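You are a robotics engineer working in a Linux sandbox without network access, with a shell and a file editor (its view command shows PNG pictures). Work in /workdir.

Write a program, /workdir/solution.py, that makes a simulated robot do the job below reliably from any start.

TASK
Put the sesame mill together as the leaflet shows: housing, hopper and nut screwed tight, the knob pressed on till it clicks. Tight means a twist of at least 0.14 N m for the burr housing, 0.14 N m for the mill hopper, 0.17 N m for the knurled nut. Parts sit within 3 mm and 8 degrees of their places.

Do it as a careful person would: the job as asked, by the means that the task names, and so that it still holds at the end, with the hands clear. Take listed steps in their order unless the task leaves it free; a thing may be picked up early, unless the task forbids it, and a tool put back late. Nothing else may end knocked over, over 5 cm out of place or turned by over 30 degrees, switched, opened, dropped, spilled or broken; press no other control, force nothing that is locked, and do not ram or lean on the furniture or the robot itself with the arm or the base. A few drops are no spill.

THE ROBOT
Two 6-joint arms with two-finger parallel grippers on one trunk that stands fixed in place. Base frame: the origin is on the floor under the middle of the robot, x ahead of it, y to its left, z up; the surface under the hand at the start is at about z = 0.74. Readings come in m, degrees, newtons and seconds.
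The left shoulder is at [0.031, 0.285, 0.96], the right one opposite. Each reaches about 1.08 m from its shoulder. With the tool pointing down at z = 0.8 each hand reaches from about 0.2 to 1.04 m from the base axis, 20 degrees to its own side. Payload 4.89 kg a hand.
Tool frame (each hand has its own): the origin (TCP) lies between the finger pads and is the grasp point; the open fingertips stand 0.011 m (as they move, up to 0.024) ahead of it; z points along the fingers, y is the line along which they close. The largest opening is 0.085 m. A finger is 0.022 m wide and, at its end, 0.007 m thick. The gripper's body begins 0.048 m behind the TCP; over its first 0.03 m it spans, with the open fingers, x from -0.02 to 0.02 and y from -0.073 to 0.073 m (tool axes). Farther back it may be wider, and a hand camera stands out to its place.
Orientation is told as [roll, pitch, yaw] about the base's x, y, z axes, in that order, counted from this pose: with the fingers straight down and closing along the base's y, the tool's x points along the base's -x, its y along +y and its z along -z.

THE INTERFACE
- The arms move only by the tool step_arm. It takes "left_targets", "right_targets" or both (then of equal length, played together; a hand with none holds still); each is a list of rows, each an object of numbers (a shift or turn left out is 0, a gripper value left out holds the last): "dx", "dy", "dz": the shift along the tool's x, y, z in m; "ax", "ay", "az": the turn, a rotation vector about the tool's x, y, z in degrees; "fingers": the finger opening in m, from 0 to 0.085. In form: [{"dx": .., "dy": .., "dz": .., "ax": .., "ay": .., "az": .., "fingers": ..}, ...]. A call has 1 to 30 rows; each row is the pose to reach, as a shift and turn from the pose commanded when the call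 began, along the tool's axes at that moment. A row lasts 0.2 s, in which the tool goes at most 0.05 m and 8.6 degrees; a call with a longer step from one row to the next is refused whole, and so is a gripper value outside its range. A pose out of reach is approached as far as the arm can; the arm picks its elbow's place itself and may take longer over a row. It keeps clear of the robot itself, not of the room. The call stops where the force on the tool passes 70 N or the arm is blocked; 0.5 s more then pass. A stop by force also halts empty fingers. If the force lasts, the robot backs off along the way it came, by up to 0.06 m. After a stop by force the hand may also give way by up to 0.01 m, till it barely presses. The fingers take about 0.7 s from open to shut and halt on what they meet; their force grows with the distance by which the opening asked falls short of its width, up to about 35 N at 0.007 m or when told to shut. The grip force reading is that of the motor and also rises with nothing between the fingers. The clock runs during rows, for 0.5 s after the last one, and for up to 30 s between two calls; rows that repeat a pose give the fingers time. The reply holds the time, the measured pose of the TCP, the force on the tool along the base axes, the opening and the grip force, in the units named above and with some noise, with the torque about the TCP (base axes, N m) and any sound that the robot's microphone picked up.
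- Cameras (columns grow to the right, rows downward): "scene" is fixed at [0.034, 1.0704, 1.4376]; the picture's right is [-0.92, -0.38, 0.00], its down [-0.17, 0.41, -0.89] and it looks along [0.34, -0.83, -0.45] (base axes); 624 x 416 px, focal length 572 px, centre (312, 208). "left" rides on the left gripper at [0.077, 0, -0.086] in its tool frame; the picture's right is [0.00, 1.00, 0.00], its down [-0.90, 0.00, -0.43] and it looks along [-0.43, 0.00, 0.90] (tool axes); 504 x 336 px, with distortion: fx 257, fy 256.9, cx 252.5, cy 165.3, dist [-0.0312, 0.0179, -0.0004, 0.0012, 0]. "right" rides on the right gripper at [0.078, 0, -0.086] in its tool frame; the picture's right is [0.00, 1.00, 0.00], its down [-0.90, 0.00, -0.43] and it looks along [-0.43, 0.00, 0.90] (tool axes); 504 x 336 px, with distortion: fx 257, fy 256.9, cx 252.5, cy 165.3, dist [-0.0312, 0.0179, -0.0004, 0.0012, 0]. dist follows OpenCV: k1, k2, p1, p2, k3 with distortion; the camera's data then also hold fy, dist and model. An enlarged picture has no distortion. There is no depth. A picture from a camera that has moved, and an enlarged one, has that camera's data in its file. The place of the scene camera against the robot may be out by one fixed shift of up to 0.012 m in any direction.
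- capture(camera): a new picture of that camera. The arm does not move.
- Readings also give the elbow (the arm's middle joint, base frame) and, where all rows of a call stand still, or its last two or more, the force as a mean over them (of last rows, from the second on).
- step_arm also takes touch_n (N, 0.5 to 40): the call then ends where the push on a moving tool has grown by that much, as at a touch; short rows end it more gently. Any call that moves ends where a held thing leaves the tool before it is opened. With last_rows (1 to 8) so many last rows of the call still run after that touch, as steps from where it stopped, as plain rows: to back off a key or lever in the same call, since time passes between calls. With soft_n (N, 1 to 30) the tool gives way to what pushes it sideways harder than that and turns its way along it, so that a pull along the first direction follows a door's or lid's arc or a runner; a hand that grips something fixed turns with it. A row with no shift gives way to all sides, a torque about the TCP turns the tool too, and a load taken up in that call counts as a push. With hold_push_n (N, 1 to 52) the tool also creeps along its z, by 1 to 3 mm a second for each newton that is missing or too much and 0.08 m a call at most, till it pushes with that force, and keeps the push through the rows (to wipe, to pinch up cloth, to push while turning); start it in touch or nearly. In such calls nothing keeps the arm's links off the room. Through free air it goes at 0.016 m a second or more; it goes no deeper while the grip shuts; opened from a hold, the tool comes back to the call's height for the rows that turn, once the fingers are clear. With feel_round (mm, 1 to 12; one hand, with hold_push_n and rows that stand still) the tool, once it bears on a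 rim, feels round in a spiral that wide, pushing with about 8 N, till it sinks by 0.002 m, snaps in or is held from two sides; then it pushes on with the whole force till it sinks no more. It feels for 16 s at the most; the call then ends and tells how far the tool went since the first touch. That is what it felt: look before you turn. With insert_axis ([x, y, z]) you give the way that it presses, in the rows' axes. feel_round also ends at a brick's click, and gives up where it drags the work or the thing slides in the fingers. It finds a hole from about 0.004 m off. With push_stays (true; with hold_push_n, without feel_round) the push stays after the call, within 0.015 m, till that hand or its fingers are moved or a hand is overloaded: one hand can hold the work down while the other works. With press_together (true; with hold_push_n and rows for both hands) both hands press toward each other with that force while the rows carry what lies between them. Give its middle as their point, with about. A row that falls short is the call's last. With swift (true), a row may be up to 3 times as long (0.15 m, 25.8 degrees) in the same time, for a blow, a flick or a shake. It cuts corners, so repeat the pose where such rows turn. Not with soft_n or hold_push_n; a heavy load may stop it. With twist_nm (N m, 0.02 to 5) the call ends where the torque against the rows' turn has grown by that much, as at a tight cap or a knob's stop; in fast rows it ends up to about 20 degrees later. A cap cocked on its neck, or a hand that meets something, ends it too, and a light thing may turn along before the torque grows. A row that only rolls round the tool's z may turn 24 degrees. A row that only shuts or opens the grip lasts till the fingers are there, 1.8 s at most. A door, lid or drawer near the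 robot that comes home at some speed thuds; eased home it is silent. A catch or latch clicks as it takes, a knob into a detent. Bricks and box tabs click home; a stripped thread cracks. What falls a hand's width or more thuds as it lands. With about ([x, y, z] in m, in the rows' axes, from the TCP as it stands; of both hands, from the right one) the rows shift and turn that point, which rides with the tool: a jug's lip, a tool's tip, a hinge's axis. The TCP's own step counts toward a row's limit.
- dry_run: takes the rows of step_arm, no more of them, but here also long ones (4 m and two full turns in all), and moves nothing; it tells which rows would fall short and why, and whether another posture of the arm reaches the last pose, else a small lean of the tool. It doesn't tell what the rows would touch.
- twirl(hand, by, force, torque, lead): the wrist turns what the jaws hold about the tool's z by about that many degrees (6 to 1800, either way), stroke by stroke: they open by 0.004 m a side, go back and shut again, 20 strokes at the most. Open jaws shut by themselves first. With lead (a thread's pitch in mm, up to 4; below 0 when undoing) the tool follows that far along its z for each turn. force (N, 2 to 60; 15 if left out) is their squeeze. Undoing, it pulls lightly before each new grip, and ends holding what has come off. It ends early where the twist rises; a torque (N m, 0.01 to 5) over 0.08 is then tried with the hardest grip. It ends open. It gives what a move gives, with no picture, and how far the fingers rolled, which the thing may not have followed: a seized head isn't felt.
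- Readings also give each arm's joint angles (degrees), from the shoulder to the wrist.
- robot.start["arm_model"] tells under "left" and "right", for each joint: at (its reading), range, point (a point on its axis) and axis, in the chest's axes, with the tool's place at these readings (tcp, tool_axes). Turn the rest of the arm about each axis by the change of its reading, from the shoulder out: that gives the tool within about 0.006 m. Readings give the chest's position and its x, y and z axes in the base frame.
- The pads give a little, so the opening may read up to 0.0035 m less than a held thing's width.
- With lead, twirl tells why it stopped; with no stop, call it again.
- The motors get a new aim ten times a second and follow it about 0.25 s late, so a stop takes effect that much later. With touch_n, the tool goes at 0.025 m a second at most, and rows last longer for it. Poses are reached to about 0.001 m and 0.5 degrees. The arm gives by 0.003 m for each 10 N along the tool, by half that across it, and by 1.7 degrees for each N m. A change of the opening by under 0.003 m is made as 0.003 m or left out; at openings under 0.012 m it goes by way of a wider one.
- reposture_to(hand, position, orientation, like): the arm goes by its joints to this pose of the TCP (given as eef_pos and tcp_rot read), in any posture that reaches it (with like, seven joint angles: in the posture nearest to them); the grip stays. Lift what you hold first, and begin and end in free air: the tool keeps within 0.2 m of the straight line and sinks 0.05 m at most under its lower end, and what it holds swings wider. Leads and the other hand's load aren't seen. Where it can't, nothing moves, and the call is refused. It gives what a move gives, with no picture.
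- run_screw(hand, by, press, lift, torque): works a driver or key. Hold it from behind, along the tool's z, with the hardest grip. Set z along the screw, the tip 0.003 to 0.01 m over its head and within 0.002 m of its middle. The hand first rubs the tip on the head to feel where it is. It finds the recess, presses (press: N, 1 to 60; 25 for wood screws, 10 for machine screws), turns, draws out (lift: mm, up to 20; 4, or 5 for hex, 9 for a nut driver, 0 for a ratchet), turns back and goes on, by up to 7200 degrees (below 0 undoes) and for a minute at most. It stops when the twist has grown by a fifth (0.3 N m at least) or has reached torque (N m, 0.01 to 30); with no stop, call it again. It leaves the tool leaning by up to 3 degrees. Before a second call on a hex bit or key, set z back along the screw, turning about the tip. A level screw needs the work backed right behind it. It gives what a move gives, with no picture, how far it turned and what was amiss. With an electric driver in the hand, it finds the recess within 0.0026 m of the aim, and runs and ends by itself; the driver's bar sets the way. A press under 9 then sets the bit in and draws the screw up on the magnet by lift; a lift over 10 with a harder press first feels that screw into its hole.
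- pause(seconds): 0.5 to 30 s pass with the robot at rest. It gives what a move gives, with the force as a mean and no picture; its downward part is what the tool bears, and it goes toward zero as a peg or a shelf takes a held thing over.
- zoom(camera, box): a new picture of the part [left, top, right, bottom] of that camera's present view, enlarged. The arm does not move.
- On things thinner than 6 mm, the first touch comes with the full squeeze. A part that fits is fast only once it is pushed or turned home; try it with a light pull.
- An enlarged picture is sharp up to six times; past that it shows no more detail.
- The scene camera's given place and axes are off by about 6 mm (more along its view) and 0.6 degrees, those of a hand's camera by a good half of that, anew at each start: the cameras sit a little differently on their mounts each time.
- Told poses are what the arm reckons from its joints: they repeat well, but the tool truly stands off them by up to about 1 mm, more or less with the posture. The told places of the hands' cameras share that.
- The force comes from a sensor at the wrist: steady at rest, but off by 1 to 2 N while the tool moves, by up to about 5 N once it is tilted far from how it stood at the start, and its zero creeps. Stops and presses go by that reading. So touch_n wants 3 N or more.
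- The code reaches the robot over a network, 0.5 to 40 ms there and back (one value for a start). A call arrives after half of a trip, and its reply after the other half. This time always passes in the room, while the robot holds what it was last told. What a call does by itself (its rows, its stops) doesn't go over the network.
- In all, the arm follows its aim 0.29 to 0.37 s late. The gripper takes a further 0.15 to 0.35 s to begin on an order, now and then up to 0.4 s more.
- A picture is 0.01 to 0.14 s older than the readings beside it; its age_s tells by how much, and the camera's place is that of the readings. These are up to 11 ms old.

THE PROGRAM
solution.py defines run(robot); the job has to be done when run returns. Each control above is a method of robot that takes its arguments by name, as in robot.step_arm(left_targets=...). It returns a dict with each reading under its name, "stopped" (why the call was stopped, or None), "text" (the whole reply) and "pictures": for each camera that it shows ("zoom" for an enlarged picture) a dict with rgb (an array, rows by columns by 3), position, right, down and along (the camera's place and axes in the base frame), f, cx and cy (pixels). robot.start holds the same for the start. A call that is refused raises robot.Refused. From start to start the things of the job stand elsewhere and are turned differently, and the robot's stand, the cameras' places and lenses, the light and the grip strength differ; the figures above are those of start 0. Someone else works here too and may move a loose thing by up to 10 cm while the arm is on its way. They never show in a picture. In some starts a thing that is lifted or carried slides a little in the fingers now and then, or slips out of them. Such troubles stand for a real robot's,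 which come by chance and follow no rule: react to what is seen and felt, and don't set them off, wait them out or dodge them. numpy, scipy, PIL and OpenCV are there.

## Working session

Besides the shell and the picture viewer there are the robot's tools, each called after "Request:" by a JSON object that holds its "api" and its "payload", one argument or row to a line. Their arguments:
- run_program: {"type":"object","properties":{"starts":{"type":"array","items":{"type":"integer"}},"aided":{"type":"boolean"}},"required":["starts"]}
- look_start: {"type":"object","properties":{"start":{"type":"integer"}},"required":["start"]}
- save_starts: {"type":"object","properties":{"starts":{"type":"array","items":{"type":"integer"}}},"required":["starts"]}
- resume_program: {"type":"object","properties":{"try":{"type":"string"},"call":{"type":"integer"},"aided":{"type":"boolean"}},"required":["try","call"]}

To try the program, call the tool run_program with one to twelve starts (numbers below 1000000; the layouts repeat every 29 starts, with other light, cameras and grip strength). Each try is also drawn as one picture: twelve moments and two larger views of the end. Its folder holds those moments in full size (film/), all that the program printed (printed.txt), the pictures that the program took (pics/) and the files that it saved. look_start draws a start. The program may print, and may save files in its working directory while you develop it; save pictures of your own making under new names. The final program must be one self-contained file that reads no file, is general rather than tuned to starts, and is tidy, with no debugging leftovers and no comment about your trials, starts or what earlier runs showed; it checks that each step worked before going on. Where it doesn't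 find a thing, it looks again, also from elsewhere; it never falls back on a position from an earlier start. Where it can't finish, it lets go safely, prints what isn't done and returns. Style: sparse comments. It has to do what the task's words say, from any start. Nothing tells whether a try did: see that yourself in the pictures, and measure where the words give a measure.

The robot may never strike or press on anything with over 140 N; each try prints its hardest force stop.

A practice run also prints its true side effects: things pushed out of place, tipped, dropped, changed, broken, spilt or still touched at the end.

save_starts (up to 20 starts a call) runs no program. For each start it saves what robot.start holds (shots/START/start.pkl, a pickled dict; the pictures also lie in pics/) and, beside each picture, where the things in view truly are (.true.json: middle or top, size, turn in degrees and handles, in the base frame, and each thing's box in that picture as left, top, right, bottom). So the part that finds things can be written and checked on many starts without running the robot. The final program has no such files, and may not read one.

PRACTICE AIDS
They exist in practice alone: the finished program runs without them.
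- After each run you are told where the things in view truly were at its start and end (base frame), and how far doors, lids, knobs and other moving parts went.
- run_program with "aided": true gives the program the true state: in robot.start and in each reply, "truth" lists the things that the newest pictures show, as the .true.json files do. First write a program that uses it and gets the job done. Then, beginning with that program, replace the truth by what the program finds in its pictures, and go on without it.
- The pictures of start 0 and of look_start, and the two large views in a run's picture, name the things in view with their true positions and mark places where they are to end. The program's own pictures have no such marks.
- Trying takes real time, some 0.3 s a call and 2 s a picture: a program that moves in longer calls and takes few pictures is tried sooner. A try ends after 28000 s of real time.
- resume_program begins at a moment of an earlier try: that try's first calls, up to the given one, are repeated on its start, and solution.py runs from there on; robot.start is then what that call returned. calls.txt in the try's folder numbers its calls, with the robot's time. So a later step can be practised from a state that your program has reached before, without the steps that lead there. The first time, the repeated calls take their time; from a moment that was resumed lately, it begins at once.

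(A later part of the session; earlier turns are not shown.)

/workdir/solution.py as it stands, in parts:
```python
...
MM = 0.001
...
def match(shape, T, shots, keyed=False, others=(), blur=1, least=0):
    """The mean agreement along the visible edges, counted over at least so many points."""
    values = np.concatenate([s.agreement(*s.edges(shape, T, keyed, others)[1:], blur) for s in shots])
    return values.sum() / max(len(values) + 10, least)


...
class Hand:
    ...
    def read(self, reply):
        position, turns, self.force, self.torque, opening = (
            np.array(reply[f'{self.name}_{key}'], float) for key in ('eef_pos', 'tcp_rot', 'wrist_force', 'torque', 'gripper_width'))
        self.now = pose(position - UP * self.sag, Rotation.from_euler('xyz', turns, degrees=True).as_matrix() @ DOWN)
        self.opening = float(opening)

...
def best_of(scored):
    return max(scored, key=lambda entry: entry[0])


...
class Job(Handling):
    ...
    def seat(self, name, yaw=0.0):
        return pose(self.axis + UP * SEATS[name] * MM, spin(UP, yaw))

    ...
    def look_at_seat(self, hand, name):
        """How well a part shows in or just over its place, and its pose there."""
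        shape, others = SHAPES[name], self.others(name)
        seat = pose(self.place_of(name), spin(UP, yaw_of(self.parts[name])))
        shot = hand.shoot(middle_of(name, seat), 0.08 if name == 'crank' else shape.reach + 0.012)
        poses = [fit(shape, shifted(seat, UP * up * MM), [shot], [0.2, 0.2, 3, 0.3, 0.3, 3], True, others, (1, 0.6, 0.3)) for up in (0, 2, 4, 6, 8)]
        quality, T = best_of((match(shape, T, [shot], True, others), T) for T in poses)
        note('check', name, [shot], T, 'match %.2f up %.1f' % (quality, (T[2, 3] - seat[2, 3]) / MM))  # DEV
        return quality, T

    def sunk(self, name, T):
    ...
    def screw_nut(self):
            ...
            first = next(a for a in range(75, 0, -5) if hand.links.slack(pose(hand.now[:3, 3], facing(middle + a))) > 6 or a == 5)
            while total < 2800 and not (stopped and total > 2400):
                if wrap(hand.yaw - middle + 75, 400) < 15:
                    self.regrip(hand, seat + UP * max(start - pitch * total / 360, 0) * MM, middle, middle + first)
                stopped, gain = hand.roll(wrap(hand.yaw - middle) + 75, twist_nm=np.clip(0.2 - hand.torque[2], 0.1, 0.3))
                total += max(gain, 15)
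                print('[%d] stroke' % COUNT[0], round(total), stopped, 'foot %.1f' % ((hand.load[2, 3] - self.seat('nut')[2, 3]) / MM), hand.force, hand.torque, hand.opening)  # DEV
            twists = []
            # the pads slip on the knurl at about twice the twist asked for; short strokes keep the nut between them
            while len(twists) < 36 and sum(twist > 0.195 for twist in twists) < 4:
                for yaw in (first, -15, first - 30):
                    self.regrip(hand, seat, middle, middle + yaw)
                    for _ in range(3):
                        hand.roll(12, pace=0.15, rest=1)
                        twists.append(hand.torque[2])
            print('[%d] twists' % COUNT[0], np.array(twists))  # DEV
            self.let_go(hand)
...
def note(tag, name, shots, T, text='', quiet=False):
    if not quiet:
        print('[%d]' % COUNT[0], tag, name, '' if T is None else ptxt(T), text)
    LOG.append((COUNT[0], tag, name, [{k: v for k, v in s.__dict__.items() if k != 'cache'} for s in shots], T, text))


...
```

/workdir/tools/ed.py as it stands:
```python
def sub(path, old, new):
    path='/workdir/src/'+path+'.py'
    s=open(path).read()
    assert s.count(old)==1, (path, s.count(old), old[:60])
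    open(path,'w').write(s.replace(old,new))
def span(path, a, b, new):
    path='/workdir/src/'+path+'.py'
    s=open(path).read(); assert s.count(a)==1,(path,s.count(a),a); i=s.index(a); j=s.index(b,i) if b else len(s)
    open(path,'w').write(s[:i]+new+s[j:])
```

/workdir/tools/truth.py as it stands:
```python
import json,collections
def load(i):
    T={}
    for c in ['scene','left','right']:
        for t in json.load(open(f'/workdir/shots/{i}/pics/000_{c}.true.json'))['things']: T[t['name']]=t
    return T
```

```bash
cd /workdir; cat src/search.py; cat src/dev.py
```

```text
# the tilts at which a loose part comes to rest, the small ones on a board's edge
TILTS = {
    'cup': (0,), 'housing': (0, 11, 22), 'shaft': (0,), 'cone': (0,), 'ring': (0, 12, 24), 'sleeve': (0, 90),
    'hopper': (0, 11, 22), 'lid': (0, 11, 22), 'crank': (0,), 'nut': (0,), 'knob': (0, 56, 83)}
# the further ones after a fall
FALLEN = {
    'housing': (90, 116, 180), 'shaft': (92,), 'cone': (99, 180), 'ring': (90, 180), 'hopper': (90, 180), 'lid': (90, 180),
    'crank': (-10, 8, 184), 'nut': (90, 117, 180), 'knob': (125, 180)}

# how far ahead the rows of survey poses begin, and how far aside they run
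SURVEYS = (0, 0.27), (0.06, 0.42), (0.03, 0.2)
# yaw, pitch, distance and angle above the picture's middle; the first six within reach are used
CALIBRATION_VIEWS = (
    (0, 28, 0.25, 10), (0, 0, 0.2, 22), (-90, 0, 0.205, 0), (-90, 0, 0.2, 22), (90, 0, 0.205, 0), (90, 0, 0.2, 22),
    (0, 15, 0.2, 22), (45, 20, 0.22, 15), (-45, 20, 0.22, 15), (0, 10, 0.22, 0), (-60, 20, 0.24, 0), (60, 20, 0.24, 0))


def middle_of(name, T):
    return apply(T, SHAPES[name].middle)


def reversed_pose(name, T):
    return T @ pose(UP * SHAPES[name].height, DOWN)


def lies(T):
    return tilt_of(T) > 40


def best_of(scored):
    return max(scored, key=lambda entry: entry[0])


class Search(Scene):
    """Finding and measuring the parts with the hands' cameras."""

    def __init__(self, robot):
        super().__init__(robot)
        self.upset = set()
        self.front = None
        self.mistakes = []

    def calibrate(self, hand):
        """Learns from views of the cup's mouth how the camera sits on its mount; the first hand also gives the table's height."""
        cup = SHAPES['cup']
        mouth = loop(20.98, 46) * ([MM] * 3 + [1] * 3)
        seen = []
        self.park(self.other(hand))
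        for yaw, pitch, distance, above in CALIBRATION_VIEWS:
            top = apply(self.parts['cup'], UP * cup.height)
            view = hand.viewpoint(top, facing(yaw, pitch), distance, above)
            if len(seen) == 6 or not self.clear(hand, view):
                continue
            self.travel(hand, view)
            shot = hand.shoot(top, 0.04 if seen else 0.055)
            starts = (shifted(self.parts['cup'], unit(shot.eye - top) * nearer * MM) for nearer in range(-15, 16, 5))
            poses = (fit(cup, slide(cup, T, [shot], 0.022, 0.001)[1], [shot], [3, 3, 3, 0.5, 0.5, 1]) for T in starts)
            quality, T = best_of((match(cup, T, [shot]), T) for T in poses)
            note('calibrate', 'cup', [shot], T, 'match %.2f' % quality, quality > 0.5)  # DEV
            if quality < 0.35:
                raise Failure('the cup is not where it was')
            if not seen:
                self.parts['cup'] = pose((*T[:2, 3], self.table))
            points = apply(T, mouth[:, :3])
            _, pixels, normals = shot.traced(points[shot.shows(points)], mouth[shot.shows(points), 3:])
            offsets, clear = shot.edge_offsets(pixels, normals, 2.5)
            seen.append((shot, (pixels + normals * offsets[:, None])[clear > 0.3]))

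        def gaps(x):
            hand.misfit = x[:6] * MM
            found = [x[:6] * 0.03, [0.1 * (x[8] - top[2] / MM)]]
            for shot, pixels in seen:
                shot.camera = hand.camera(shot.tool)
                found.append(np.linalg.norm(shot.on_level(pixels, x[8] * MM)[:, :2] / MM - x[6:8], axis=1) - 20.98)
            return np.concatenate(found)

        best = least_squares(gaps, np.r_[hand.misfit, top] / MM, loss='soft_l1', f_scale=0.15)
        print('calibrate', hand.name, len(seen), best.x.round(2), round(np.percentile(abs(gaps(best.x)), 90), 3))  # DEV
        if np.percentile(abs(gaps(best.x)), 90) > 0.6 or len(seen) < 4:
            hand.misfit = np.zeros(6)
            raise Failure(f'the views of the {hand.name} camera do not agree')
        foot = best.x[6:] * MM - UP * cup.height
        if self.other(hand).misfit.any():
            hand.sag = foot[2] - self.table
            hand.now, hand.aim = (shifted(T, -UP * hand.sag) for T in (hand.now, hand.aim))
        else:
            self.table = foot[2]
        self.parts['cup'] = pose((*foot[:2], self.table))

    def survey(self, ahead, aside):
        """Wide shots from high up, in rows that end well short of the wall behind the leaflet."""
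        farthest = max(self.parts['cup'][0, 3] + 0.2 if 'cup' in self.parts else 0, 0.62)
        shots = []
        for hand in sorted(self.hands, key=lambda hand: hand.side * hand.aim[1, 3]):
            for x in np.arange(0.27 + ahead, min(farthest, 0.85), 0.14)[::-1 if hand.aim[0, 3] > 0.45 else 1]:
                view = pose((x, hand.side * aside, self.table + 0.32), DOWN)
                if self.clear(hand, view):
                    self.travel(hand, view)
                    shots.append(hand.shoot())
        note('survey', '', shots, None, quiet=True)  # DEV
        return Chart(shots, self.table)

    def furnish(self, chart):
        """Takes the boards, the middle of the table's front edge, the leaflet and the wall from the chart."""
        self.boards = [(*B[:2, 3], yaw_of(B)) for B in map(chart.board, (1, -1))]
        x, y, _ = np.transpose(self.boards)
        self.front = np.array([chart.front_edge(x.min(), y.mean()), y.mean()])
        edge = shifted(chart.leaflet(self.parts['cup'][:3, 3]), UP * self.table)
        self.fixtures = [Solid(edge @ pose(axes=posture(36, 0)) @ pose((0.1, 0, 0.165)), 0.1, 0.21, 0.165),
                         Solid(pose((edge[0, 3] + 1.27, 0, 1)), 1, 3, 3)]
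        print('boards', np.round(self.boards, 3).tolist(), 'leaflet', ptxt(edge), 'front', self.front)  # DEV

    def on_table(self, points, margin=0.0):
        return (abs(points[..., :2] - self.front - [TABLE[0], 0]) < np.array(TABLE) - margin).all(-1)

    def searchable(self, chart):
        if not self.boards:
            return np.ones(chart.corners.shape, bool)
        leaflet = self.fixtures[0].distance(chart.cells.reshape(-1, 3) + UP * 0.05).reshape(chart.corners.shape) < 0.03
        return self.on_table(chart.cells) & ~leaflet

    def tilts(self, name):
        return [TILTS[name]] + [(tilt,) for tilt in FALLEN.get(name, ()) if name in self.upset]

    def guesses(self, name, middle, tilts, rough=False):
        """Poses in which a loose part may rest with its middle over that point."""
        shape, found = SHAPES[name], []
        r, z = (shape.section - [0, shape.height / 2]).T
        for tilt in tilts:
            leaning = 0 < abs(tilt) < 60
            if leaning and rough:
                continue
            levels = [self.table] if leaning and name != 'crank' else self.levels(middle, 0 if rough else 0.03)
            step = 360 if tilt in (0, 180) else 6 if name == 'shaft' else 30 if tilt < 40 or rough and name != 'sleeve' else 15
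            if name == 'shaft' and tilt == 0:
                levels = [level for level in levels if level > self.table]
            if name == 'crank':
                step, levels = 10 if rough else 5, [self.table + 0.019] + levels * (not rough or name in self.upset)
            height = (r * np.sin(np.radians(tilt)) - z * np.cos(np.radians(tilt))).max()
            found += [pose((*middle[:2], level + height), posture(tilt, heading)) @ pose(-shape.middle)
                      for level in levels for heading in range(0, 360, step)]
        return found

    def near(self, name, point):
        return [(SHAPES[other], T) for other, T in self.parts.items()
                if other != name and np.linalg.norm(T[:2, 3] - point[:2]) < 0.09]

    def candidates(self, name, shot, middle, radius, step, count):
        """The poses round a point that suit an enlarged picture best."""
        shape, keyed, others = SHAPES[name], name == 'crank', self.near(name, middle)
        found = []
        for tilts in self.tilts(name):
            tried = [slide(shape, T, [shot], radius, step, keyed, others) for T in self.guesses(name, middle, tilts)]
            tried.sort(key=lambda entry: -entry[0])
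            found += [fit(shape, T, [shot], [3, 3, 3, 6, 6, 6], keyed, others) for _, T in tried[:count]]
        return found

    def taken(self, name, T):
        """Whether a known part is in the way of this pose."""
        points = points_of(name, T)
        return any(solid.distance(points).min() < -0.003 for other, at in self.parts.items() for solid in solids_of(other, at))

    def trust(self, name, T):
        """0 for a pose that the part cannot have; less than 1 where it was looked for in vain."""
        middle = middle_of(name, T)
        if self.taken(name, T) or self.boards and not self.on_table(middle, -0.005):
            return 0.0
        return 0.85 ** sum(name == other and np.linalg.norm(middle - place) < 0.015 for other, place in self.mistakes)

    def leads(self, chart, names):
        """Likely poses of the parts in the wide shots, the likeliest first."""
        found = []
        for spot in chart.spots(self.searchable(chart), 60):
            shots = chart.nearest(spot)
            for name in names * bool(shots):
                shape = SHAPES[name]
                radius = max(0.014 + 0.7 * shape.radius, 0.02)
                poses = self.guesses(name, spot, sum(self.tilts(name), ()), True)
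                # a lying shaft stands out by its collar
                poses = [T @ pose((0, 0, 0.04)) if name == 'shaft' and lies(T) else T for T in poses]
                tried = [slide(shape, T, shots, radius, 0.002, name == 'crank') for T in poses]
                found += [(value * likeness(name, T, shots), name, T) for value, T in sorted(tried, key=lambda t: -t[0])[:1]]
        return [lead for lead in sorted(found, key=lambda lead: -lead[0]) if lead[0] > 0.08]

    def glance(self, chart, point, names):
        """Enlarges a place from two survey poses; returns the merit and pose of each of the parts if it were there."""
        wide = chart.nearest(point)
        hand = self.left if wide[0].tool[1, 3] > 0 else self.right
        shots = []
        for view in [shot.tool for shot in chart.nearest(point, None) if shot.tool[1, 3] * hand.side > 0][:2]:
            self.travel(hand, view)
            shots.append(hand.shoot(point, 0.07 if {'shaft', 'crank'} & set(names) else 0.05))
        found = []
        for name in names:
            shape, keyed, others = SHAPES[name], name == 'crank', self.near(name, point)
            starts = self.candidates(name, shots[0], point, 0.018, 0.0015, 3)
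            poses = [fit(shape, T, shots, [3, 3, 5, 6, 6, 6], keyed, others) for T in starts]
            merits = [match(shape, T, shots, keyed, others) * np.sqrt(likeness(name, T, wide)) * self.trust(name, T) for T in poses]
            found.append(best_of([(0, None), *zip(merits, poses)]))
        k = max(range(len(names)), key=lambda k: found[k][0])  # DEV
        note('glance', names[k], shots, found[k][1], ' '.join('%s %.2f' % (n, f[0]) for n, f in sorted(zip(names, found), key=lambda e: -e[1][0])[:3]) + ' @%.4f,%.4f,%.4f' % tuple(point))  # DEV
        return found

    def assign(self, names, glances, least):
        """Gives each part the place that suits it, at most one part to a place; returns their merits."""
        merits = np.array([[merit for merit, _ in found] for found in glances])
        given = {}
        for name in names:
            self.parts.pop(name, None)
        for row, column in zip(*linear_sum_assignment(merits * (merits > least), maximize=True)):
            merit, T = glances[row][column]
            if merit > least:
                given[names[column]] = merit
                self.parts[names[column]] = pose((*T[:2, 3], self.table)) if names[column] == 'cup' else T
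        return given

    def find(self, names):
        """Searches the table for those of the parts whose places are not known, if need be again from elsewhere."""
        for attempt, least in enumerate((0.4, 0.37, 0.33)):
            missing = [name for name in names if name not in self.parts]
            if not missing:
                return
            chart = self.survey(*SURVEYS[(attempt + len(self.mistakes) // 2) % 3])
            if 'cup' in self.parts and not self.boards:
                self.furnish(chart)
            points, glances, unsure = [], [], missing
            for value, name, T in self.leads(chart, missing):
                if not unsure or len(points) > len(missing) + 8:
                    break
                point = middle_of(name, T)
                fresh = all(np.linalg.norm(point - before) > 0.012 for before in points) and self.trust(name, T)
                if fresh and (name in unsure or value > 0.45) and chart.nearest(point):
                    points.append(point)
                    glances.append(self.glance(chart, point, missing))
                    merits = self.assign(missing, glances, least)
                    unsure = [name for name in missing if merits.get(name, 0) < 0.5]

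    def view_from_above(self, hand, point, distance, above=18):
        views = (hand.viewpoint(point, facing(yaw * hand.side, pitch), distance + more, above)
                 for more in (0, 0.04, 0.1) for pitch in (0, 15, -15) for yaw in (0, 45, -45, 90, -90, 135, -135))
        for view in views:
            if self.clear(hand, view):
                return view
        raise Failure(f'the {hand.name} arm cannot look there')

    def measure(self, hand, name):
        """The pose of a part, from two sides of the place where it was last seen."""
        shape, before, keyed = SHAPES[name], self.parts[name], name == 'crank'
        middle, others = middle_of(name, before), self.near(name, before[:3, 3])
        top, tall = middle + UP * shape.height / 2 * abs(before[2, 2]), name == 'shaft' and not lies(before)
        self.travel(hand, self.view_from_above(hand, top, 0.165))
        shots = [hand.shoot(top, 0.024) if tall else hand.shoot(middle, 0.06 if keyed else shape.reach + 0.012)]
        poses = self.candidates(name, shots[0], middle, 0.012, 0.0008, 8)
        if not poses:
            raise Failure(f'the {name} is not where it was')
        self.travel(hand, self.view_from_above(hand, middle, 0.19 + tall * shape.height / 2, -3))
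        shots.append(hand.shoot(middle, 0.06 if keyed else shape.reach + 0.008))
        poses += [reversed_pose(name, T) for T in poses if 60 < tilt_of(T) < 120 and name != 'sleeve'][:4]
        poses = [fit(shape, T, shots, [3, 3, 5, 6, 6, 6], keyed, others) for T in poses + [before]]
        # where the two ends look alike, the part is taken to lie as before
        priors = [0.02 * T[:3, 2] @ before[:3, 2] - 0.03 * (tilt_of(T) > 140) for T in poses]
        T = best_of((match(shape, T, shots, keyed, others) + prior, T) for T, prior in zip(poses, priors))[1]
        free = T  # DEV
        if tilt_of(T) < 6.5:
            foot = middle_of(name, T) - shape.middle
            heights = [z for z in (foot[2], *self.levels(foot, 0.03)) if abs(z - foot[2]) < 0.005]
            starts = [pose((*foot[:2], z), spin(UP, yaw_of(T))) for z in heights]
            poses = [fit(shape, start, shots, [2, 2, 1, 0.01, 0.01, 1], keyed, others) for start in starts]
            T = max(poses, key=lambda T: match(shape, T, shots, keyed, others))
        if shape.period:
            start = find_key(shape, T, shots, others)
            T = fit(shape, start, shots, [1, 1, 1, 0.01, 0.01, 3], True, others, (0.7, 0.4, 0.3), T[:3, :3])
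        quality = [match(shape, T, [shot], True, others) for shot in shots]
        note('locate', name, shots, T, 'match %.2f %.2f free %s' % (*quality, ptxt(free)))  # DEV
        if min(quality) < 0.3 or np.mean(quality) < (0.36 if name in self.upset else 0.42):
            raise Failure(f'the {name} is not where it was')
        return T

    def locate(self, hand, name):
        try:
            self.parts[name] = self.measure(hand, name)
        except Failure:
            self.mistakes.append((name, middle_of(name, self.parts.pop(name))))
            raise


# ---- dev wrapper
import re, pickle, base64, zlib, traceback, io
from PIL import Image, ImageDraw
np.set_printoptions(suppress=True, linewidth=200)
LOG = []
COUNT = [0]
NAMES = dict(cup='mill cup', shaft='mill shaft', cone='cone burr', ring='ring burr', sleeve='spacer sleeve', lid='hopper lid', crank='mill crank',
             housing='burr housing', hopper='mill hopper', nut='knurled nut', knob='crank knob')


def ptxt(T):
    return '(%.1f %.1f %.1f t%.1f>%.0f y%.1f)' % (*(T[:3, 3] * 1000), angle(T[:3, 2], UP), np.degrees(np.arctan2(T[1, 2], T[0, 2])), yaw_of(T))


def note(tag, name, shots, T, text='', quiet=False):
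    if not quiet:
        print('[%d]' % COUNT[0], tag, name, '' if T is None else ptxt(T), text)
    LOG.append((COUNT[0], tag, name, [{k: v for k, v in s.__dict__.items() if k != 'cache'} for s in shots], T, text))


class Proxy:
    def __init__(self, robot):
        self.__dict__['r'] = robot

    def __getattr__(self, k):
        v = getattr(self.r, k)
        if k in ('start', 'Refused'):
            return v

        def f(**a):
            COUNT[0] += 1
            o = v(**a)
            CLOCK[0] = o.get('t', CLOCK[0])
            if o['stopped'] and 'as much as was asked' not in o['stopped'] and 'amount asked' not in o['stopped']:
                print('[%d] STOP' % COUNT[0], o['left_gripper_width'], o['right_gripper_width'], o['stopped'][:200])
            for line in o['text'].split('\n'):
                if 'heard' in line.lower():
                    print('[%d] SOUND' % COUNT[0], line[:200])
            return o
        return f


CLOCK = [0]


def snapshot(job, tag):
    state = dict(count=COUNT[0], job={k: v for k, v in job.__dict__.items() if k not in ('hands', 'fixtures', 'left', 'right')},
                 fixtures=[(s.back, s.half) for s in job.fixtures],
                 hands=[{k: v for k, v in h.__dict__.items() if k not in ('robot', 'links')} for h in job.hands])
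    pickle.dump(state, open('state_%s.pkl' % tag, 'wb'))
    print('[%d] snapshot %s t=%.0f' % (COUNT[0], tag, CLOCK[0]))


def restore(job):
    state = pickle.loads(zlib.decompress(base64.b64decode(STATE)))
    COUNT[0] = state['count']
    job.__dict__.update(state['job'])
    for h, d in zip(job.hands, state['hands']):
        h.__dict__.update(d)
    job.fixtures = [Solid(inv(b), *half) for b, half in state['fixtures']]


def resume(job, left):
    if STATE:
        restore(job)
    return [name for name in left if name not in job.mill]


def true_survey(job):
    have = {t['name']: t for t in job.left.robot.start['truth']}
    job.fixtures = []
    best = min(TRUTH, key=lambda L: sum(np.abs(np.array(L[n]['centre']) - have[n]['centre']).sum() for n in have if n in L))
    for k, n in NAMES.items():
        if n not in best:
            continue
        t = best[n]
        R = spin(UP, t['yaw']) if t['tilt'] < 45 else posture(t['tilt'], t['yaw'])
        job.parts[k] = pose(t['centre'], R) @ pose(-SHAPES[k].middle - ([0.032, 0, 0.003] if k == 'crank' else np.zeros(3)))
    for n in ('burr board', 'crank board'):
        job.boards.append((*best[n]['centre'][:2], best[n]['yaw'] + 90))
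    job.front = np.array([min(b[0] for b in job.boards) - 0.18, np.mean([b[1] for b in job.boards])])
    t = best['mill leaflet']
    job.fixtures.append(Solid(pose(t['centre'], spin(UP, t['yaw'] + 90) @ spin([0, 1, 0], 36)) @ pose((0.1, 0, 0)), 0.1, 0.21, 0.165))
    job.fixtures.append(Solid(pose((t['centre'][0] + 1.19, 0, 1)), 1, 3, 3))


_print = print
TRACE = []


def print(*a):
    line = ' '.join(map(str, a))
    TRACE.append(line)
    if re.match(r'Again|Not |The mill|end t|Traceback|.*(SLID|SOUND heard: thud|STOP)', line):
        _print(line[:150] if not line.startswith('Traceback') else line)


def run(robot):
    if STATE:
        robot.start.update(pickle.loads(zlib.decompress(base64.b64decode(MODEL))))
    try:
        main(Proxy(robot))
    except Exception:
        print(traceback.format_exc())
    finally:
        print('end t=%.0f calls=%d' % (CLOCK[0], COUNT[0]))
        pickle.dump(LOG, open('log.pkl', 'wb'))
        open('trace.txt', 'w').write('\n'.join(TRACE) + '\n')
```

```bash
cd /workdir; python - <<'E'
exec(open('/workdir/tools/ed.py').read())
sub('job', "# the pads slip on the knurl at about twice the twist asked for; short strokes keep the nut between them", "# the pads slip on the knurl once the nut is tight; short strokes keep it between them")
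sub('job', """        quality, T = best_of((match(shape, T, [shot], True, others), T) for T in poses)
        note('check', name, [shot], T, 'match %.2f up %.1f' % (quality, (T[2, 3] - seat[2, 3]) / MM))  # DEV
        return quality, T
""", """        quality, T = best_of((match(shape, T, [shot], True, others), T) for T in poses)  # DEV
        note('check', name, [shot], T, 'match %.2f up %.1f' % (quality, (T[2, 3] - seat[2, 3]) / MM))  # DEV
        return best_of((match(shape, T, [shot], True, others), T) for T in poses)
""")
E
cp -r src /tmp/src_v6; python tools/build.py && python -c "import ast;ast.parse(open('solution.py').read())"; wc -l solution.py
```

```text
1841 solution.py
```

Request:
{"api": "run_program", "payload": {
  "starts": [109,110,112,113,114,115]
}}

```text
start 109: the program ran to its end; ended at 1236 s after 637 calls; force stops 0; side effects: none; picture: runs/046_start109/film.png
truly, at the start (base frame, m): mill cup middle [0.6, -0.034, 0.763], turned 83.0 degrees; mill shaft middle [0.617, 0.226, 0.803], turned -83.0 degrees; cone burr middle [0.48, 0.29, 0.762], turned 7.0 degrees; ring burr middle [0.492, 0.149, 0.757], turned 15.0 degrees; spacer sleeve middle [0.539, 0.47, 0.762], turned 68.0 degrees; hopper lid middle [0.503, -0.401, 0.757], turned 22.0 degrees; mill crank middle [0.627, -0.283, 0.768], turned -89.0 degrees; burr housing middle [0.666, 0.309, 0.762], turned 136.0 degrees; mill hopper middle [0.481, -0.038, 0.765], turned -19.0 degrees; knurled nut middle [0.514, -0.291, 0.757], turned 38.0 degrees; crank knob middle [0.431, -0.406, 0.761], turned 93.0 degrees; crank board middle [0.538, -0.323, 0.749], turned -89.0 degrees; burr board middle [0.518, 0.295, 0.752], turned -83.0 degrees; mill leaflet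 middle [0.815, 0.04, 0.873], turned -89.0 degrees
truly, at the end (base frame, m): mill cup middle [0.6, -0.036, 0.763], turned 82.0 degrees; cone burr middle [0.6, -0.036, 0.806], turned 13.0 degrees; ring burr middle [0.601, -0.036, 0.804], turned 93.0 degrees; spacer sleeve middle [0.6, -0.035, 0.841], turned -72.0 degrees; hopper lid middle [0.6, -0.035, 0.852], turned 20.0 degrees; mill crank middle [0.598, -0.003, 0.872], turned 93.0 degrees; burr housing middle [0.6, -0.036, 0.793], turned 94.0 degrees; mill hopper middle [0.6, -0.036, 0.825], turned -89.0 degrees; knurled nut middle [0.6, -0.034, 0.884], turned -140.0 degrees; crank knob middle [0.597, 0.032, 0.881], turned 79.0 degrees; napkin middle [0.612, -0.744, 0.763], its own corners [[0.62, -0.76, 0.74], [0.703, -0.728, 0.741], [0.552, -0.725, 0.793], [0.517, -0.701, 0.741]], 15% lying open; crank board middle [0.538, -0.323, 0.749], turned -89.0 degrees; burr board middle [0.518, 0.295, 0.752], turned -83.0 degrees
Again: the housing is not where it was.
[133] STOP 0.0473 0.0853 stopped in row 3 (left hand): the held thing left the tool; the commanded pose is now the measured one
Again: the housing slipped out.
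[261] STOP 0.0 0.0853 stopped in row 13 (left hand): the held thing left the tool; the commanded pose is now the measured one
Again: the sleeve slipped out.
[388] STOP 0.0269 0.0 stopped in row 10 (right hand): the held thing left the tool; the commanded pose is now the measured one
[388] SOUND heard: thud
Again: the crank slipped out.
[423] held crank (657.3 -358.8 767.3 t0.3>156 y-149.9) SLID match 0.80 (-3.9 0.2 -31.3 t29.8>-0 y0.1) -> (-4.7 0.2 -32.8 t29.8>0 y0.3) kept 0.23
[463] held nut (594.5 22.4 904.4 t0.7>-109 y95.0) SLID match 0.65 (0.1 -0.6 -27.0 t0.3>45 y0.2) -> (-0.2 0.1 -28.5 t0.7>168 y0.1) kept 0.06
The mill is put together.
end t=1236 calls=637

start 110: the program ran to its end; ended at 853 s after 471 calls; force stops 0; side effects: none; picture: runs/046_start110/film.png
truly, at the start (base frame, m): mill cup middle [0.536, 0.059, 0.763], turned 163.0 degrees; mill shaft middle [0.61, 0.31, 0.803], turned -93.0 degrees; cone burr middle [0.522, 0.35, 0.762], turned -170.0 degrees; ring burr middle [0.44, 0.502, 0.761], turned -78.0 degrees; spacer sleeve middle [0.57, 0.597, 0.762], turned -91.0 degrees; hopper lid middle [0.587, -0.391, 0.753], turned -178.0 degrees; mill crank middle [0.62, -0.205, 0.768], turned -93.0 degrees; burr housing middle [0.643, 0.192, 0.755], turned -156.0 degrees; mill hopper middle [0.383, 0.193, 0.765], turned 159.0 degrees; knurled nut middle [0.551, -0.204, 0.757], turned -66.0 degrees; crank knob middle [0.464, -0.079, 0.752], turned 83.0 degrees; burr board middle [0.524, 0.395, 0.752], turned -93.0 degrees; mill leaflet middle [0.838, 0.139, 0.873], turned -83.0 degrees; crank board middle [0.528, -0.238, 0.749], turned -93.0 degrees
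truly, at the end (base frame, m): mill cup middle [0.537, 0.061, 0.763], turned 158.0 degrees; mill shaft middle [0.537, 0.062, 0.833], turned -115.0 degrees; ring burr middle [0.538, 0.061, 0.804], turned -43.0 degrees; spacer sleeve middle [0.537, 0.062, 0.841], turned -117.0 degrees; hopper lid middle [0.537, 0.062, 0.852], turned -178.0 degrees; mill crank middle [0.539, 0.095, 0.872], turned 87.0 degrees; burr housing middle [0.537, 0.061, 0.793], turned 136.0 degrees; mill hopper middle [0.537, 0.061, 0.825], turned 88.0 degrees; knurled nut middle [0.538, 0.063, 0.884], turned 109.0 degrees; crank knob middle [0.541, 0.129, 0.881], turned 129.0 degrees; napkin middle [0.612, -0.644, 0.763], its own corners [[0.62, -0.66, 0.74], [0.703, -0.628, 0.741], [0.552, -0.625, 0.793], [0.517, -0.601, 0.741]], 15% lying open; burr board middle [0.524, 0.395, 0.752], turned -93.0 degrees
Again: the cone is not where it was.
The mill is put together.
end t=853 calls=471

start 112: the program ran to its end; ended at 916 s after 519 calls; force stops 0; side effects: none; picture: runs/046_start112/film.png
truly, at the start (base frame, m): mill cup middle [0.67, -0.066, 0.763], turned -117.0 degrees; mill shaft middle [0.676, 0.135, 0.803], turned -84.0 degrees; cone burr middle [0.528, 0.246, 0.762], turned 170.0 degrees; ring burr middle [0.502, 0.009, 0.752], turned 25.0 degrees; spacer sleeve middle [0.491, 0.318, 0.771], turned -40.0 degrees; hopper lid middle [0.416, -0.511, 0.756], turned -65.0 degrees; mill crank middle [0.658, -0.378, 0.768], turned -92.0 degrees; burr housing middle [0.521, -0.098, 0.755], turned 155.0 degrees; mill hopper middle [0.46, -0.209, 0.765], turned 159.0 degrees; knurled nut middle [0.538, -0.437, 0.757], turned -27.0 degrees; crank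 knob middle [0.454, -0.438, 0.761], turned 95.0 degrees; burr board middle [0.578, 0.205, 0.752], turned -84.0 degrees; crank board middle [0.566, -0.412, 0.749], turned -92.0 degrees; mill leaflet middle [0.883, -0.136, 0.873], turned -92.0 degrees
truly, at the end (base frame, m): mill cup middle [0.667, -0.066, 0.763], turned -120.0 degrees; ring burr middle [0.667, -0.066, 0.804], turned 77.0 degrees; spacer sleeve middle [0.667, -0.065, 0.841], turned -56.0 degrees; hopper lid middle [0.667, -0.065, 0.852], turned -52.0 degrees; mill crank middle [0.665, -0.032, 0.872], turned 93.0 degrees; burr housing middle [0.667, -0.066, 0.793], turned 78.0 degrees; mill hopper middle [0.667, -0.066, 0.825], turned 88.0 degrees; knurled nut middle [0.667, -0.064, 0.884], turned 152.0 degrees; crank knob middle [0.663, 0.002, 0.881], turned 77.0 degrees; crank board middle [0.566, -0.412, 0.749], turned -92.0 degrees
The mill is put together.
end t=916 calls=519

start 113: the program ran to its end; ended at 840 s after 457 calls; force stops 0; side effects: none; picture: runs/046_start113/film.png
truly, at the start (base frame, m): mill cup middle [0.599, -0.098, 0.763], turned -98.0 degrees; mill shaft middle [0.652, 0.097, 0.803], turned -92.0 degrees; cone burr middle [0.608, 0.213, 0.762], turned 137.0 degrees; ring burr middle [0.475, -0.027, 0.752], turned 84.0 degrees; spacer sleeve middle [0.524, 0.007, 0.762], turned 141.0 degrees; hopper lid middle [0.591, -0.604, 0.748], turned -24.0 degrees; mill crank middle [0.664, -0.351, 0.768], turned -90.0 degrees; burr housing middle [0.609, 0.405, 0.755], turned -60.0 degrees; mill hopper middle [0.654, -0.206, 0.765], turned 162.0 degrees; knurled nut middle [0.565, -0.342, 0.757], turned 77.0 degrees; crank knob middle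 [0.466, -0.206, 0.752], turned -70.0 degrees; burr board middle [0.565, 0.18, 0.752], turned -92.0 degrees; crank board middle [0.574, -0.39, 0.749], turned -90.0 degrees; mill leaflet middle [0.869, -0.099, 0.873], turned -102.0 degrees
truly, at the end (base frame, m): mill cup middle [0.603, -0.094, 0.763], turned -90.0 degrees; mill shaft middle [0.603, -0.094, 0.833], turned -111.0 degrees; cone burr middle [0.603, -0.094, 0.806], turned 136.0 degrees; ring burr middle [0.603, -0.094, 0.804], turned 56.0 degrees; spacer sleeve middle [0.603, -0.094, 0.841], turned 121.0 degrees; hopper lid middle [0.603, -0.094, 0.852], turned -10.0 degrees; mill crank middle [0.604, -0.062, 0.872], turned 88.0 degrees; burr housing middle [0.603, -0.094, 0.793], turned -125.0 degrees; mill hopper middle [0.603, -0.094, 0.825], turned 101.0 degrees; knurled nut middle [0.603, -0.094, 0.884], turned 6.0 degrees; crank knob middle [0.605, -0.028, 0.882], turned -142.0 degrees; crank board middle [0.574, -0.39, 0.749], turned -90.0 degrees
[119] held housing (579.5 -43.7 800.1 t0.2>-38 y47.8) SLID match 0.68 (-0.0 -0.2 -31.0 t0.2>-160 y-60.3) -> (-0.4 -0.2 -34.8 t0.4>-152 y-62.3) kept 0.
[235] held hopper (582.2 -45.7 900.4 t0.4>-7 y109.8) SLID match 0.60 (-0.4 -0.8 -49.5 t0.1>-2 y-0.0) -> (-0.3 -0.4 -54.2 t0.4>-144 y-0.3) kept 0.24
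[389] STOP 0.0139 0.0344 stopped in row 1 (left hand): the held thing left the tool; the commanded pose is now the measured one
The mill is put together.
end t=840 calls=457

start 114: the program ran to its end; ended at 930 s after 507 calls; force stops 0; side effects: none; picture: runs/046_start114/film.png
truly, at the start (base frame, m): mill cup middle [0.62, 0.092, 0.763], turned -83.0 degrees; mill shaft middle [0.69, 0.294, 0.803], turned -99.0 degrees; cone burr middle [0.675, 0.433, 0.762], turned -73.0 degrees; ring burr middle [0.509, 0.528, 0.761], turned -21.0 degrees; spacer sleeve middle [0.753, 0.142, 0.762], turned -144.0 degrees; hopper lid middle [0.583, -0.29, 0.757], turned 82.0 degrees; mill crank middle [0.711, -0.125, 0.768], turned -86.0 degrees; burr housing middle [0.591, 0.271, 0.764], turned 165.0 degrees; mill hopper middle [0.515, 0.179, 0.765], turned -138.0 degrees; knurled nut middle [0.632, -0.186, 0.757], turned 83.0 degrees; crank knob middle [0.718, 0.022, 0.752], turned -128.0 degrees; crank board middle [0.624, -0.169, 0.749], turned -86.0 degrees; burr board middle [0.613, 0.386, 0.752], turned -99.0 degrees
truly, at the end (base frame, m): mill cup middle [0.618, 0.091, 0.763], turned -86.0 degrees; ring burr middle [0.618, 0.09, 0.804], turned -88.0 degrees; spacer sleeve middle [0.618, 0.091, 0.841], turned -163.0 degrees; hopper lid middle [0.618, 0.091, 0.852], turned 79.0 degrees; mill crank middle [0.618, 0.124, 0.872], turned 90.0 degrees; burr housing middle [0.618, 0.091, 0.793], turned 92.0 degrees; mill hopper middle [0.618, 0.091, 0.825], turned 148.0 degrees; knurled nut middle [0.618, 0.093, 0.884], turned -98.0 degrees; crank knob middle [0.618, 0.158, 0.881], turned 71.0 degrees; burr board middle [0.613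, 0.386, 0.752], turned -99.0 degrees; napkin middle [0.712, -0.644, 0.763], its own corners [[0.72, -0.66, 0.74], [0.803, -0.628, 0.741], [0.652, -0.625, 0.793], [0.617, -0.601, 0.741]], 15% lying open
[185] STOP 0.0297 0.0851 stopped in row 3 (left hand): the held thing left the tool; the commanded pose is now the measured one
Again: the ring slipped out.
The mill is put together.
end t=930 calls=507

start 115: the program ran to its end; ended at 888 s after 423 calls; force stops 0; side effects: none; picture: runs/046_start115/film.png
truly, at the start (base frame, m): mill cup middle [0.58, 0.077, 0.763], turned -65.0 degrees; mill shaft middle [0.611, 0.271, 0.803], turned -93.0 degrees; cone burr middle [0.502, 0.348, 0.762], turned 164.0 degrees; ring burr middle [0.419, 0.12, 0.752], turned 88.0 degrees; spacer sleeve middle [0.453, 0.372, 0.771], turned -19.0 degrees; hopper lid middle [0.487, -0.153, 0.757], turned -164.0 degrees; mill crank middle [0.603, -0.226, 0.768], turned -99.0 degrees; burr housing middle [0.448, 0.206, 0.76], turned 60.0 degrees; mill hopper middle [0.656, -0.313, 0.771], turned 96.0 degrees; knurled nut middle [0.558, -0.199, 0.757], turned 32.0 degrees; crank knob middle [0.567, -0.356, 0.761], turned -49.0 degrees; crank board middle [0.508, -0.25, 0.749], turned -99.0 degrees; burr board middle [0.525, 0.355, 0.752], turned -93.0 degrees; mill leaflet middle [0.826, 0.014, 0.873], turned -90.0 degrees
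truly, at the end (base frame, m): mill cup middle [0.582, 0.077, 0.763], turned -66.0 degrees; mill shaft middle [0.582, 0.077, 0.833], turned -91.0 degrees; cone burr middle [0.582, 0.077, 0.806], turned 149.0 degrees; ring burr middle [0.582, 0.077, 0.804], turned 170.0 degrees; spacer sleeve middle [0.582, 0.077, 0.841], turned -20.0 degrees; hopper lid middle [0.582, 0.078, 0.852], turned -164.0 degrees; mill crank middle [0.601, -0.116, 0.749], turned 163.0 degrees; burr housing middle [0.582, 0.077, 0.793], turned -10.0 degrees; mill hopper middle [0.582, 0.077, 0.825], turned 25.0 degrees; knurled nut middle [0.558, -0.199, 0.757], turned 32.0 degrees; crank knob middle [0.568, -0.356, 0.761], turned -49.0 degrees; napkin middle [0.612, -0.694, 0.763], its own corners [[0.62, -0.71, 0.74], [0.703, -0.678, 0.741], [0.552, -0.675, 0.793], [0.517, -0.651, 0.741]], 15% lying open; burr board middle [0.525, 0.355, 0.752], turned -93.0 degrees
[114] held housing (559.5 130.5 803.3 t2.9>102 y171.6) SLID match 0.68 (0.4 -0.4 -30.6 t0.2>-50 y59.8) -> (-1.3 -0.0 -31.3 t2.7>-12 y61.5) kept 0.23
[284] STOP 0.0268 0.0 stopped in row 5 (right hand): the held thing left the tool; the commanded pose is now the measured one
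Again: the crank slipped out.
Again: the crank was not gripped.
Again: the crank was not gripped.
Again: the crank was not gripped.
Again: the crank cannot be reached.
Again: the crank cannot be reached.
Again: the crank was not gripped.
Not finished: the crank was not gripped. Not done: crank, nut, knob.
end t=888 calls=423
```

```bash
cd /workdir; sed -n '/pre_crank/,$p' runs/046_start115/trace.txt | cut -c1-220; echo; sed -n '/pre_nut/,$p' runs/046_start113/trace.txt | cut -c1-220
```

```text
[273] snapshot pre_crank t=471
[277] locate crank (606.8 -194.3 759.0 t0.0>-105 y-98.8) match 0.77 0.79 free (606.8 -194.3 759.3 t0.6>-117 y-98.6)
[282] gripped crank 0.0188 merit 14.3 (606.5 -194.1 785.9 t0.1>-9 y-98.9)
[284] STOP 0.0268 0.0 stopped in row 5 (right hand): the held thing left the tool; the commanded pose is now the measured one
Again: the crank slipped out.
[306] glance crank (631.7 -124.4 739.5 t1.8>44 y163.5) crank 0.77 @0.6315,-0.1250,0.7458
[311] locate crank (630.9 -125.3 740.0 t0.0>173 y163.0) match 0.78 0.76 free (631.2 -125.4 740.0 t1.2>175 y162.9)
stand up -5.708880289529785 (630.9 -125.3 766.9 t0.0>173 y163.0) (656.9 -110.3 739.9 t0.0>-9 y150.0) (656.9 -110.3 766.8 t0.0>-4 y150.0)
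[314] gripped crank 0.0369 merit -4.5 (631.5 -125.3 771.6 t0.2>46 y162.9)
Again: the crank was not gripped.
[321] locate crank (630.9 -125.3 739.8 t0.0>148 y163.0) match 0.77 0.77 free (631.0 -125.3 739.8 t0.5>150 y162.9)
stand up -5.993880703745077 (619.5 -121.8 769.0 t30.0>163 y163.0) (656.9 -110.3 739.9 t0.0>-73 y150.0) (646.5 -104.3 769.1 t30.0>150 y150.0)
[324] gripped crank 0.0369 merit -4.9 (617.4 -120.2 774.1 t29.9>163 y163.0)
Again: the crank was not gripped.
[346] glance knob (582.3 -353.7 754.7 t71.9>-174 y-162.3) knob 0.69 crank 0.13 nut 0.11 @0.5665,-0.3555,0.7605
[349] glance nut (558.1 -198.4 749.6 t1.2>178 y-0.0) nut 0.74 knob 0.61 crank 0.13 @0.5565,-0.1995,0.7574
[353] glance crank (631.3 -125.0 740.9 t2.1>50 y163.5) crank 0.77 knob 0.17 nut 0.09 @0.6315,-0.1250,0.7458
[358] locate crank (630.9 -125.3 740.0 t0.0>-176 y163.1) match 0.78 0.76 free (631.1 -125.3 739.9 t1.3>170 y162.9)
stand up -5.748124801166671 (630.9 -125.3 766.9 t0.0>-176 y163.1) (656.9 -110.3 739.9 t0.0>-30 y150.0) (656.9 -110.3 766.8 t0.0>-64 y150.0)
[362] gripped crank 0.0369 merit -4.6 (631.1 -125.1 771.6 t0.1>28 y163.4)
Again: the crank was not gripped.
[369] locate crank (631.0 -125.2 739.5 t0.0>173 y163.0) match 0.79 0.77 free (631.1 -125.2 739.5 t0.6>173 y162.9)
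Again: the crank cannot be reached.
[373] locate crank (630.9 -125.3 739.7 t0.0>174 y163.2) match 0.78 0.77 free (631.5 -125.5 739.5 t2.6>169 y162.8)
Again: the crank cannot be reached.
[393] glance nut (558.2 -198.5 749.6 t1.2>-178 y-0.0) nut 0.74 knob 0.57 crank 0.14 @0.5580,-0.1995,0.7574
[397] glance crank (631.7 -124.9 740.1 t2.1>76 y163.1) crank 0.76 knob 0.17 nut 0.09 @0.6315,-0.1250,0.7458
[401] glance knob (580.6 -355.5 746.0 t54.8>-176 y179.9) knob 0.61 crank 0.12 nut 0.12 @0.5665,-0.3555,0.7605
[406] locate crank (631.0 -125.2 740.0 t0.0>165 y163.2) match 0.78 0.76 free (631.5 -125.3 739.8 t2.5>164 y162.8)
stand up -5.7437837685767565 (631.0 -125.2 766.9 t0.0>165 y163.2) (657.0 -110.2 739.9 t0.0>153 y150.0) (657.0 -110.2 766.8 t0.0>155 y150.0)
[410] gripped crank 0.0369 merit -4.6 (631.5 -124.8 771.6 t0.3>91 y163.0)
Again: the crank was not gripped.
[417] locate crank (630.8 -125.2 739.9 t0.0>162 y163.2) match 0.78 0.77 free (631.5 -125.3 739.7 t3.1>167 y162.8)
stand up -5.852210546506665 (619.4 -121.7 769.1 t30.0>163 y163.2) (656.8 -110.2 739.9 t0.0>-23 y150.0) (646.5 -104.2 769.1 t30.0>150 y150.0)
[420] gripped crank 0.0369 merit -4.8 (618.3 -121.1 773.8 t30.0>163 y163.5)
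Not finished: the crank was not gripped. Not done: crank, nut, knob.
end t=888 calls=423

[298] snapshot pre_nut t=551
[302] locate nut (565.3 -341.8 749.2 t0.0>-179 y0.1) match 0.80 0.67 free (565.8 -341.7 749.0 t2.2>-174 y0.1)
[307] gripped nut 0.0236 merit 18.0 (565.6 -341.9 776.1 t0.5>68 y0.2)
[310] mill lid (602.9 -99.4 843.8 t0.0>-78 y-0.1) match 0.69
[311] shaft tip (603.1 -97.7 779.3 t0.0>-103 y15.0) match 0.43
[312] crank crank (603.3 -98.3 863.5 t7.1>96 y93.8) 
[313] held nut (599.0 -40.9 903.0 t0.7>11 y94.1) kept match 0.68 (-0.3 0.4 -26.9 t0.5>-112 y-0.1) -> (-0.3 -0.4 -27.0 t0.6>-118 y-0.4) kept 0.68
[316] lowered nut left 6.2 palm -62.0 True [0.5 0.  0.2] [0.2 0.5]
[316] snapshot nut_on t=581
[320] stroke 74 False foot 6.3 [ 0.8 -0.6 -0.5] [-0.26 -0.1   0.05] 0.0236
[324] stroke 224 False foot 5.9 [-0.2 -0.1 -0.6] [0.06 0.05 0.03] 0.0239
[328] stroke 374 False foot 5.6 [-0.7  1.2 -0.1] [0.07 0.09 0.04] 0.0239
[332] stroke 524 False foot 5.2 [ 1.1 -0.1 -0.7] [-0.07  0.11  0.02] 0.0236
[336] stroke 674 False foot 4.5 [ 0.2  0.3 -0.8] [-0.02  0.01  0.03] 0.0239
[340] stroke 824 False foot 4.5 [-0.4  1.7 -0.9] [0.05 0.03 0.04] 0.0236
[344] stroke 974 False foot 3.9 [ 0.2 -1.2 -0.8] [-0.2  -0.06  0.03] 0.0236
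[348] stroke 1124 False foot 3.8 [ 0.7 -0.3 -0.4] [-0.27 -0.03  0.04] 0.0239
[352] stroke 1274 False foot 3.1 [ 0.5  0.7 -0.5] [-0.12  0.08  0.04] 0.0236
[356] stroke 1424 False foot 3.0 [ 0.7  0.4 -0.6] [0.02 0.08 0.01] 0.0239
[360] stroke 1574 False foot 2.7 [-0.4  0.9 -0.9] [-0.06 -0.07  0.02] 0.0236
[364] stroke 1724 False foot 1.8 [ 0.1  0.3 -0.4] [-0.08  0.    0.02] 0.0236
[368] stroke 1874 False foot 1.4 [ 1.1  0.4 -0.3] [-0.19  0.02  0.03] 0.0239
[372] stroke 2025 False foot 1.0 [-0.2  0.5 -0.7] [-0.05  0.01  0.04] 0.0236
[376] stroke 2174 False foot 0.7 [ 0.   0.5 -0.6] [-0.06  0.06  0.05] 0.0236
[380] stroke 2324 False foot 0.2 [-1.7 -0.4 -0.7] [-0.13  0.15  0.12] 0.0239
[384] stroke 2339 True foot 0.0 [ 3.   1.2 -0.9] [-0.02  0.01 -0.2 ] 0.0239
[385] stroke 2354 True foot 0.2 [ 5.2  1.6 -0.7] [-0.04 -0.16 -0.31] 0.0236
[386] stroke 2370 True foot 0.1 [ 6.3  1.5 -0.3] [-0.03 -0.06 -0.28] 0.0239
[387] stroke 2396 True foot -0.3 [ 8.7  0.4 -1.1] [-0.07 -0.13 -0.4 ] 0.0236
[388] stroke 2412 True foot 0.4 [12.4 -1.4 -0.4] [-0.09 -0.12 -0.21] 0.0236
[389] STOP 0.0139 0.0344 stopped in row 1 (left hand): the held thing left the tool; the commanded pose is now the measured one
[407] twists [0.27 0.31 0.31 0.26 0.42 0.28 0.33 0.43 0.04]
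[412] snapshot pre_knob t=762
[417] locate knob (478.2 -199.3 750.9 t83.1>-151 y-150.5) match 0.79 0.77 free (478.2 -199.3 750.9 t83.1>-151 y-150.5)
stand up 15.020877270818424 (455.5 -212.0 768.0 t25.1>-151 y29.3) (465.2 -206.5 740.1 t0.0>-45 y-180.0) (479.1 -206.5 768.0 t58.0>-0 y0.0)
[422] gripped knob 0.0239 merit 15.7 (455.6 -212.0 768.2 t25.0>-151 y28.9)
[425] held knob (465.3 -207.0 761.1 t0.5>-12 y179.6) kept match 0.79 (16.2 0.2 -26.7 t58.1>-180 y-179.9) -> (15.7 -0.3 -26.1 t57.9>-180 y-179.8) kept 0.78
[433] locate knob (464.0 -207.0 740.2 t0.0>167 y-0.0) match 0.81 0.76 free (464.2 -207.3 740.1 t0.9>133 y-0.0)
[438] gripped knob 0.0239 merit 18.0 (463.6 -206.9 775.7 t0.1>45 y0.0)
[441] mill lid (603.0 -93.4 843.8 t0.0>166 y-0.1) match 0.62
[442] crank crank (603.0 -93.3 863.5 t1.2>87 y89.2) 
[443] held knob (656.7 -32.2 911.1 t0.2>-33 y-0.2) kept match 0.72 (0.5 -0.1 -35.6 t0.1>-135 y-0.0) -> (0.2 -0.4 -35.3 t0.3>-71 y-0.1) kept 0.70
[446] lowered knob left 0.2 palm -57.1 True [0.5 1.  1.2] [0.3 0.9]
[446] snapshot knob_on t=820
[453] press 14 [ 0.4  2.1 14.2] (604.7 -25.3 917.3 t0.5>-159 y-0.9) False
[454] SOUND heard: snap
[454] press 24 [ 0.4  4.9 22.9] (605.3 -23.8 915.4 t1.1>-129 y-0.8) True
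The mill is put together.
end t=840 calls=457
```

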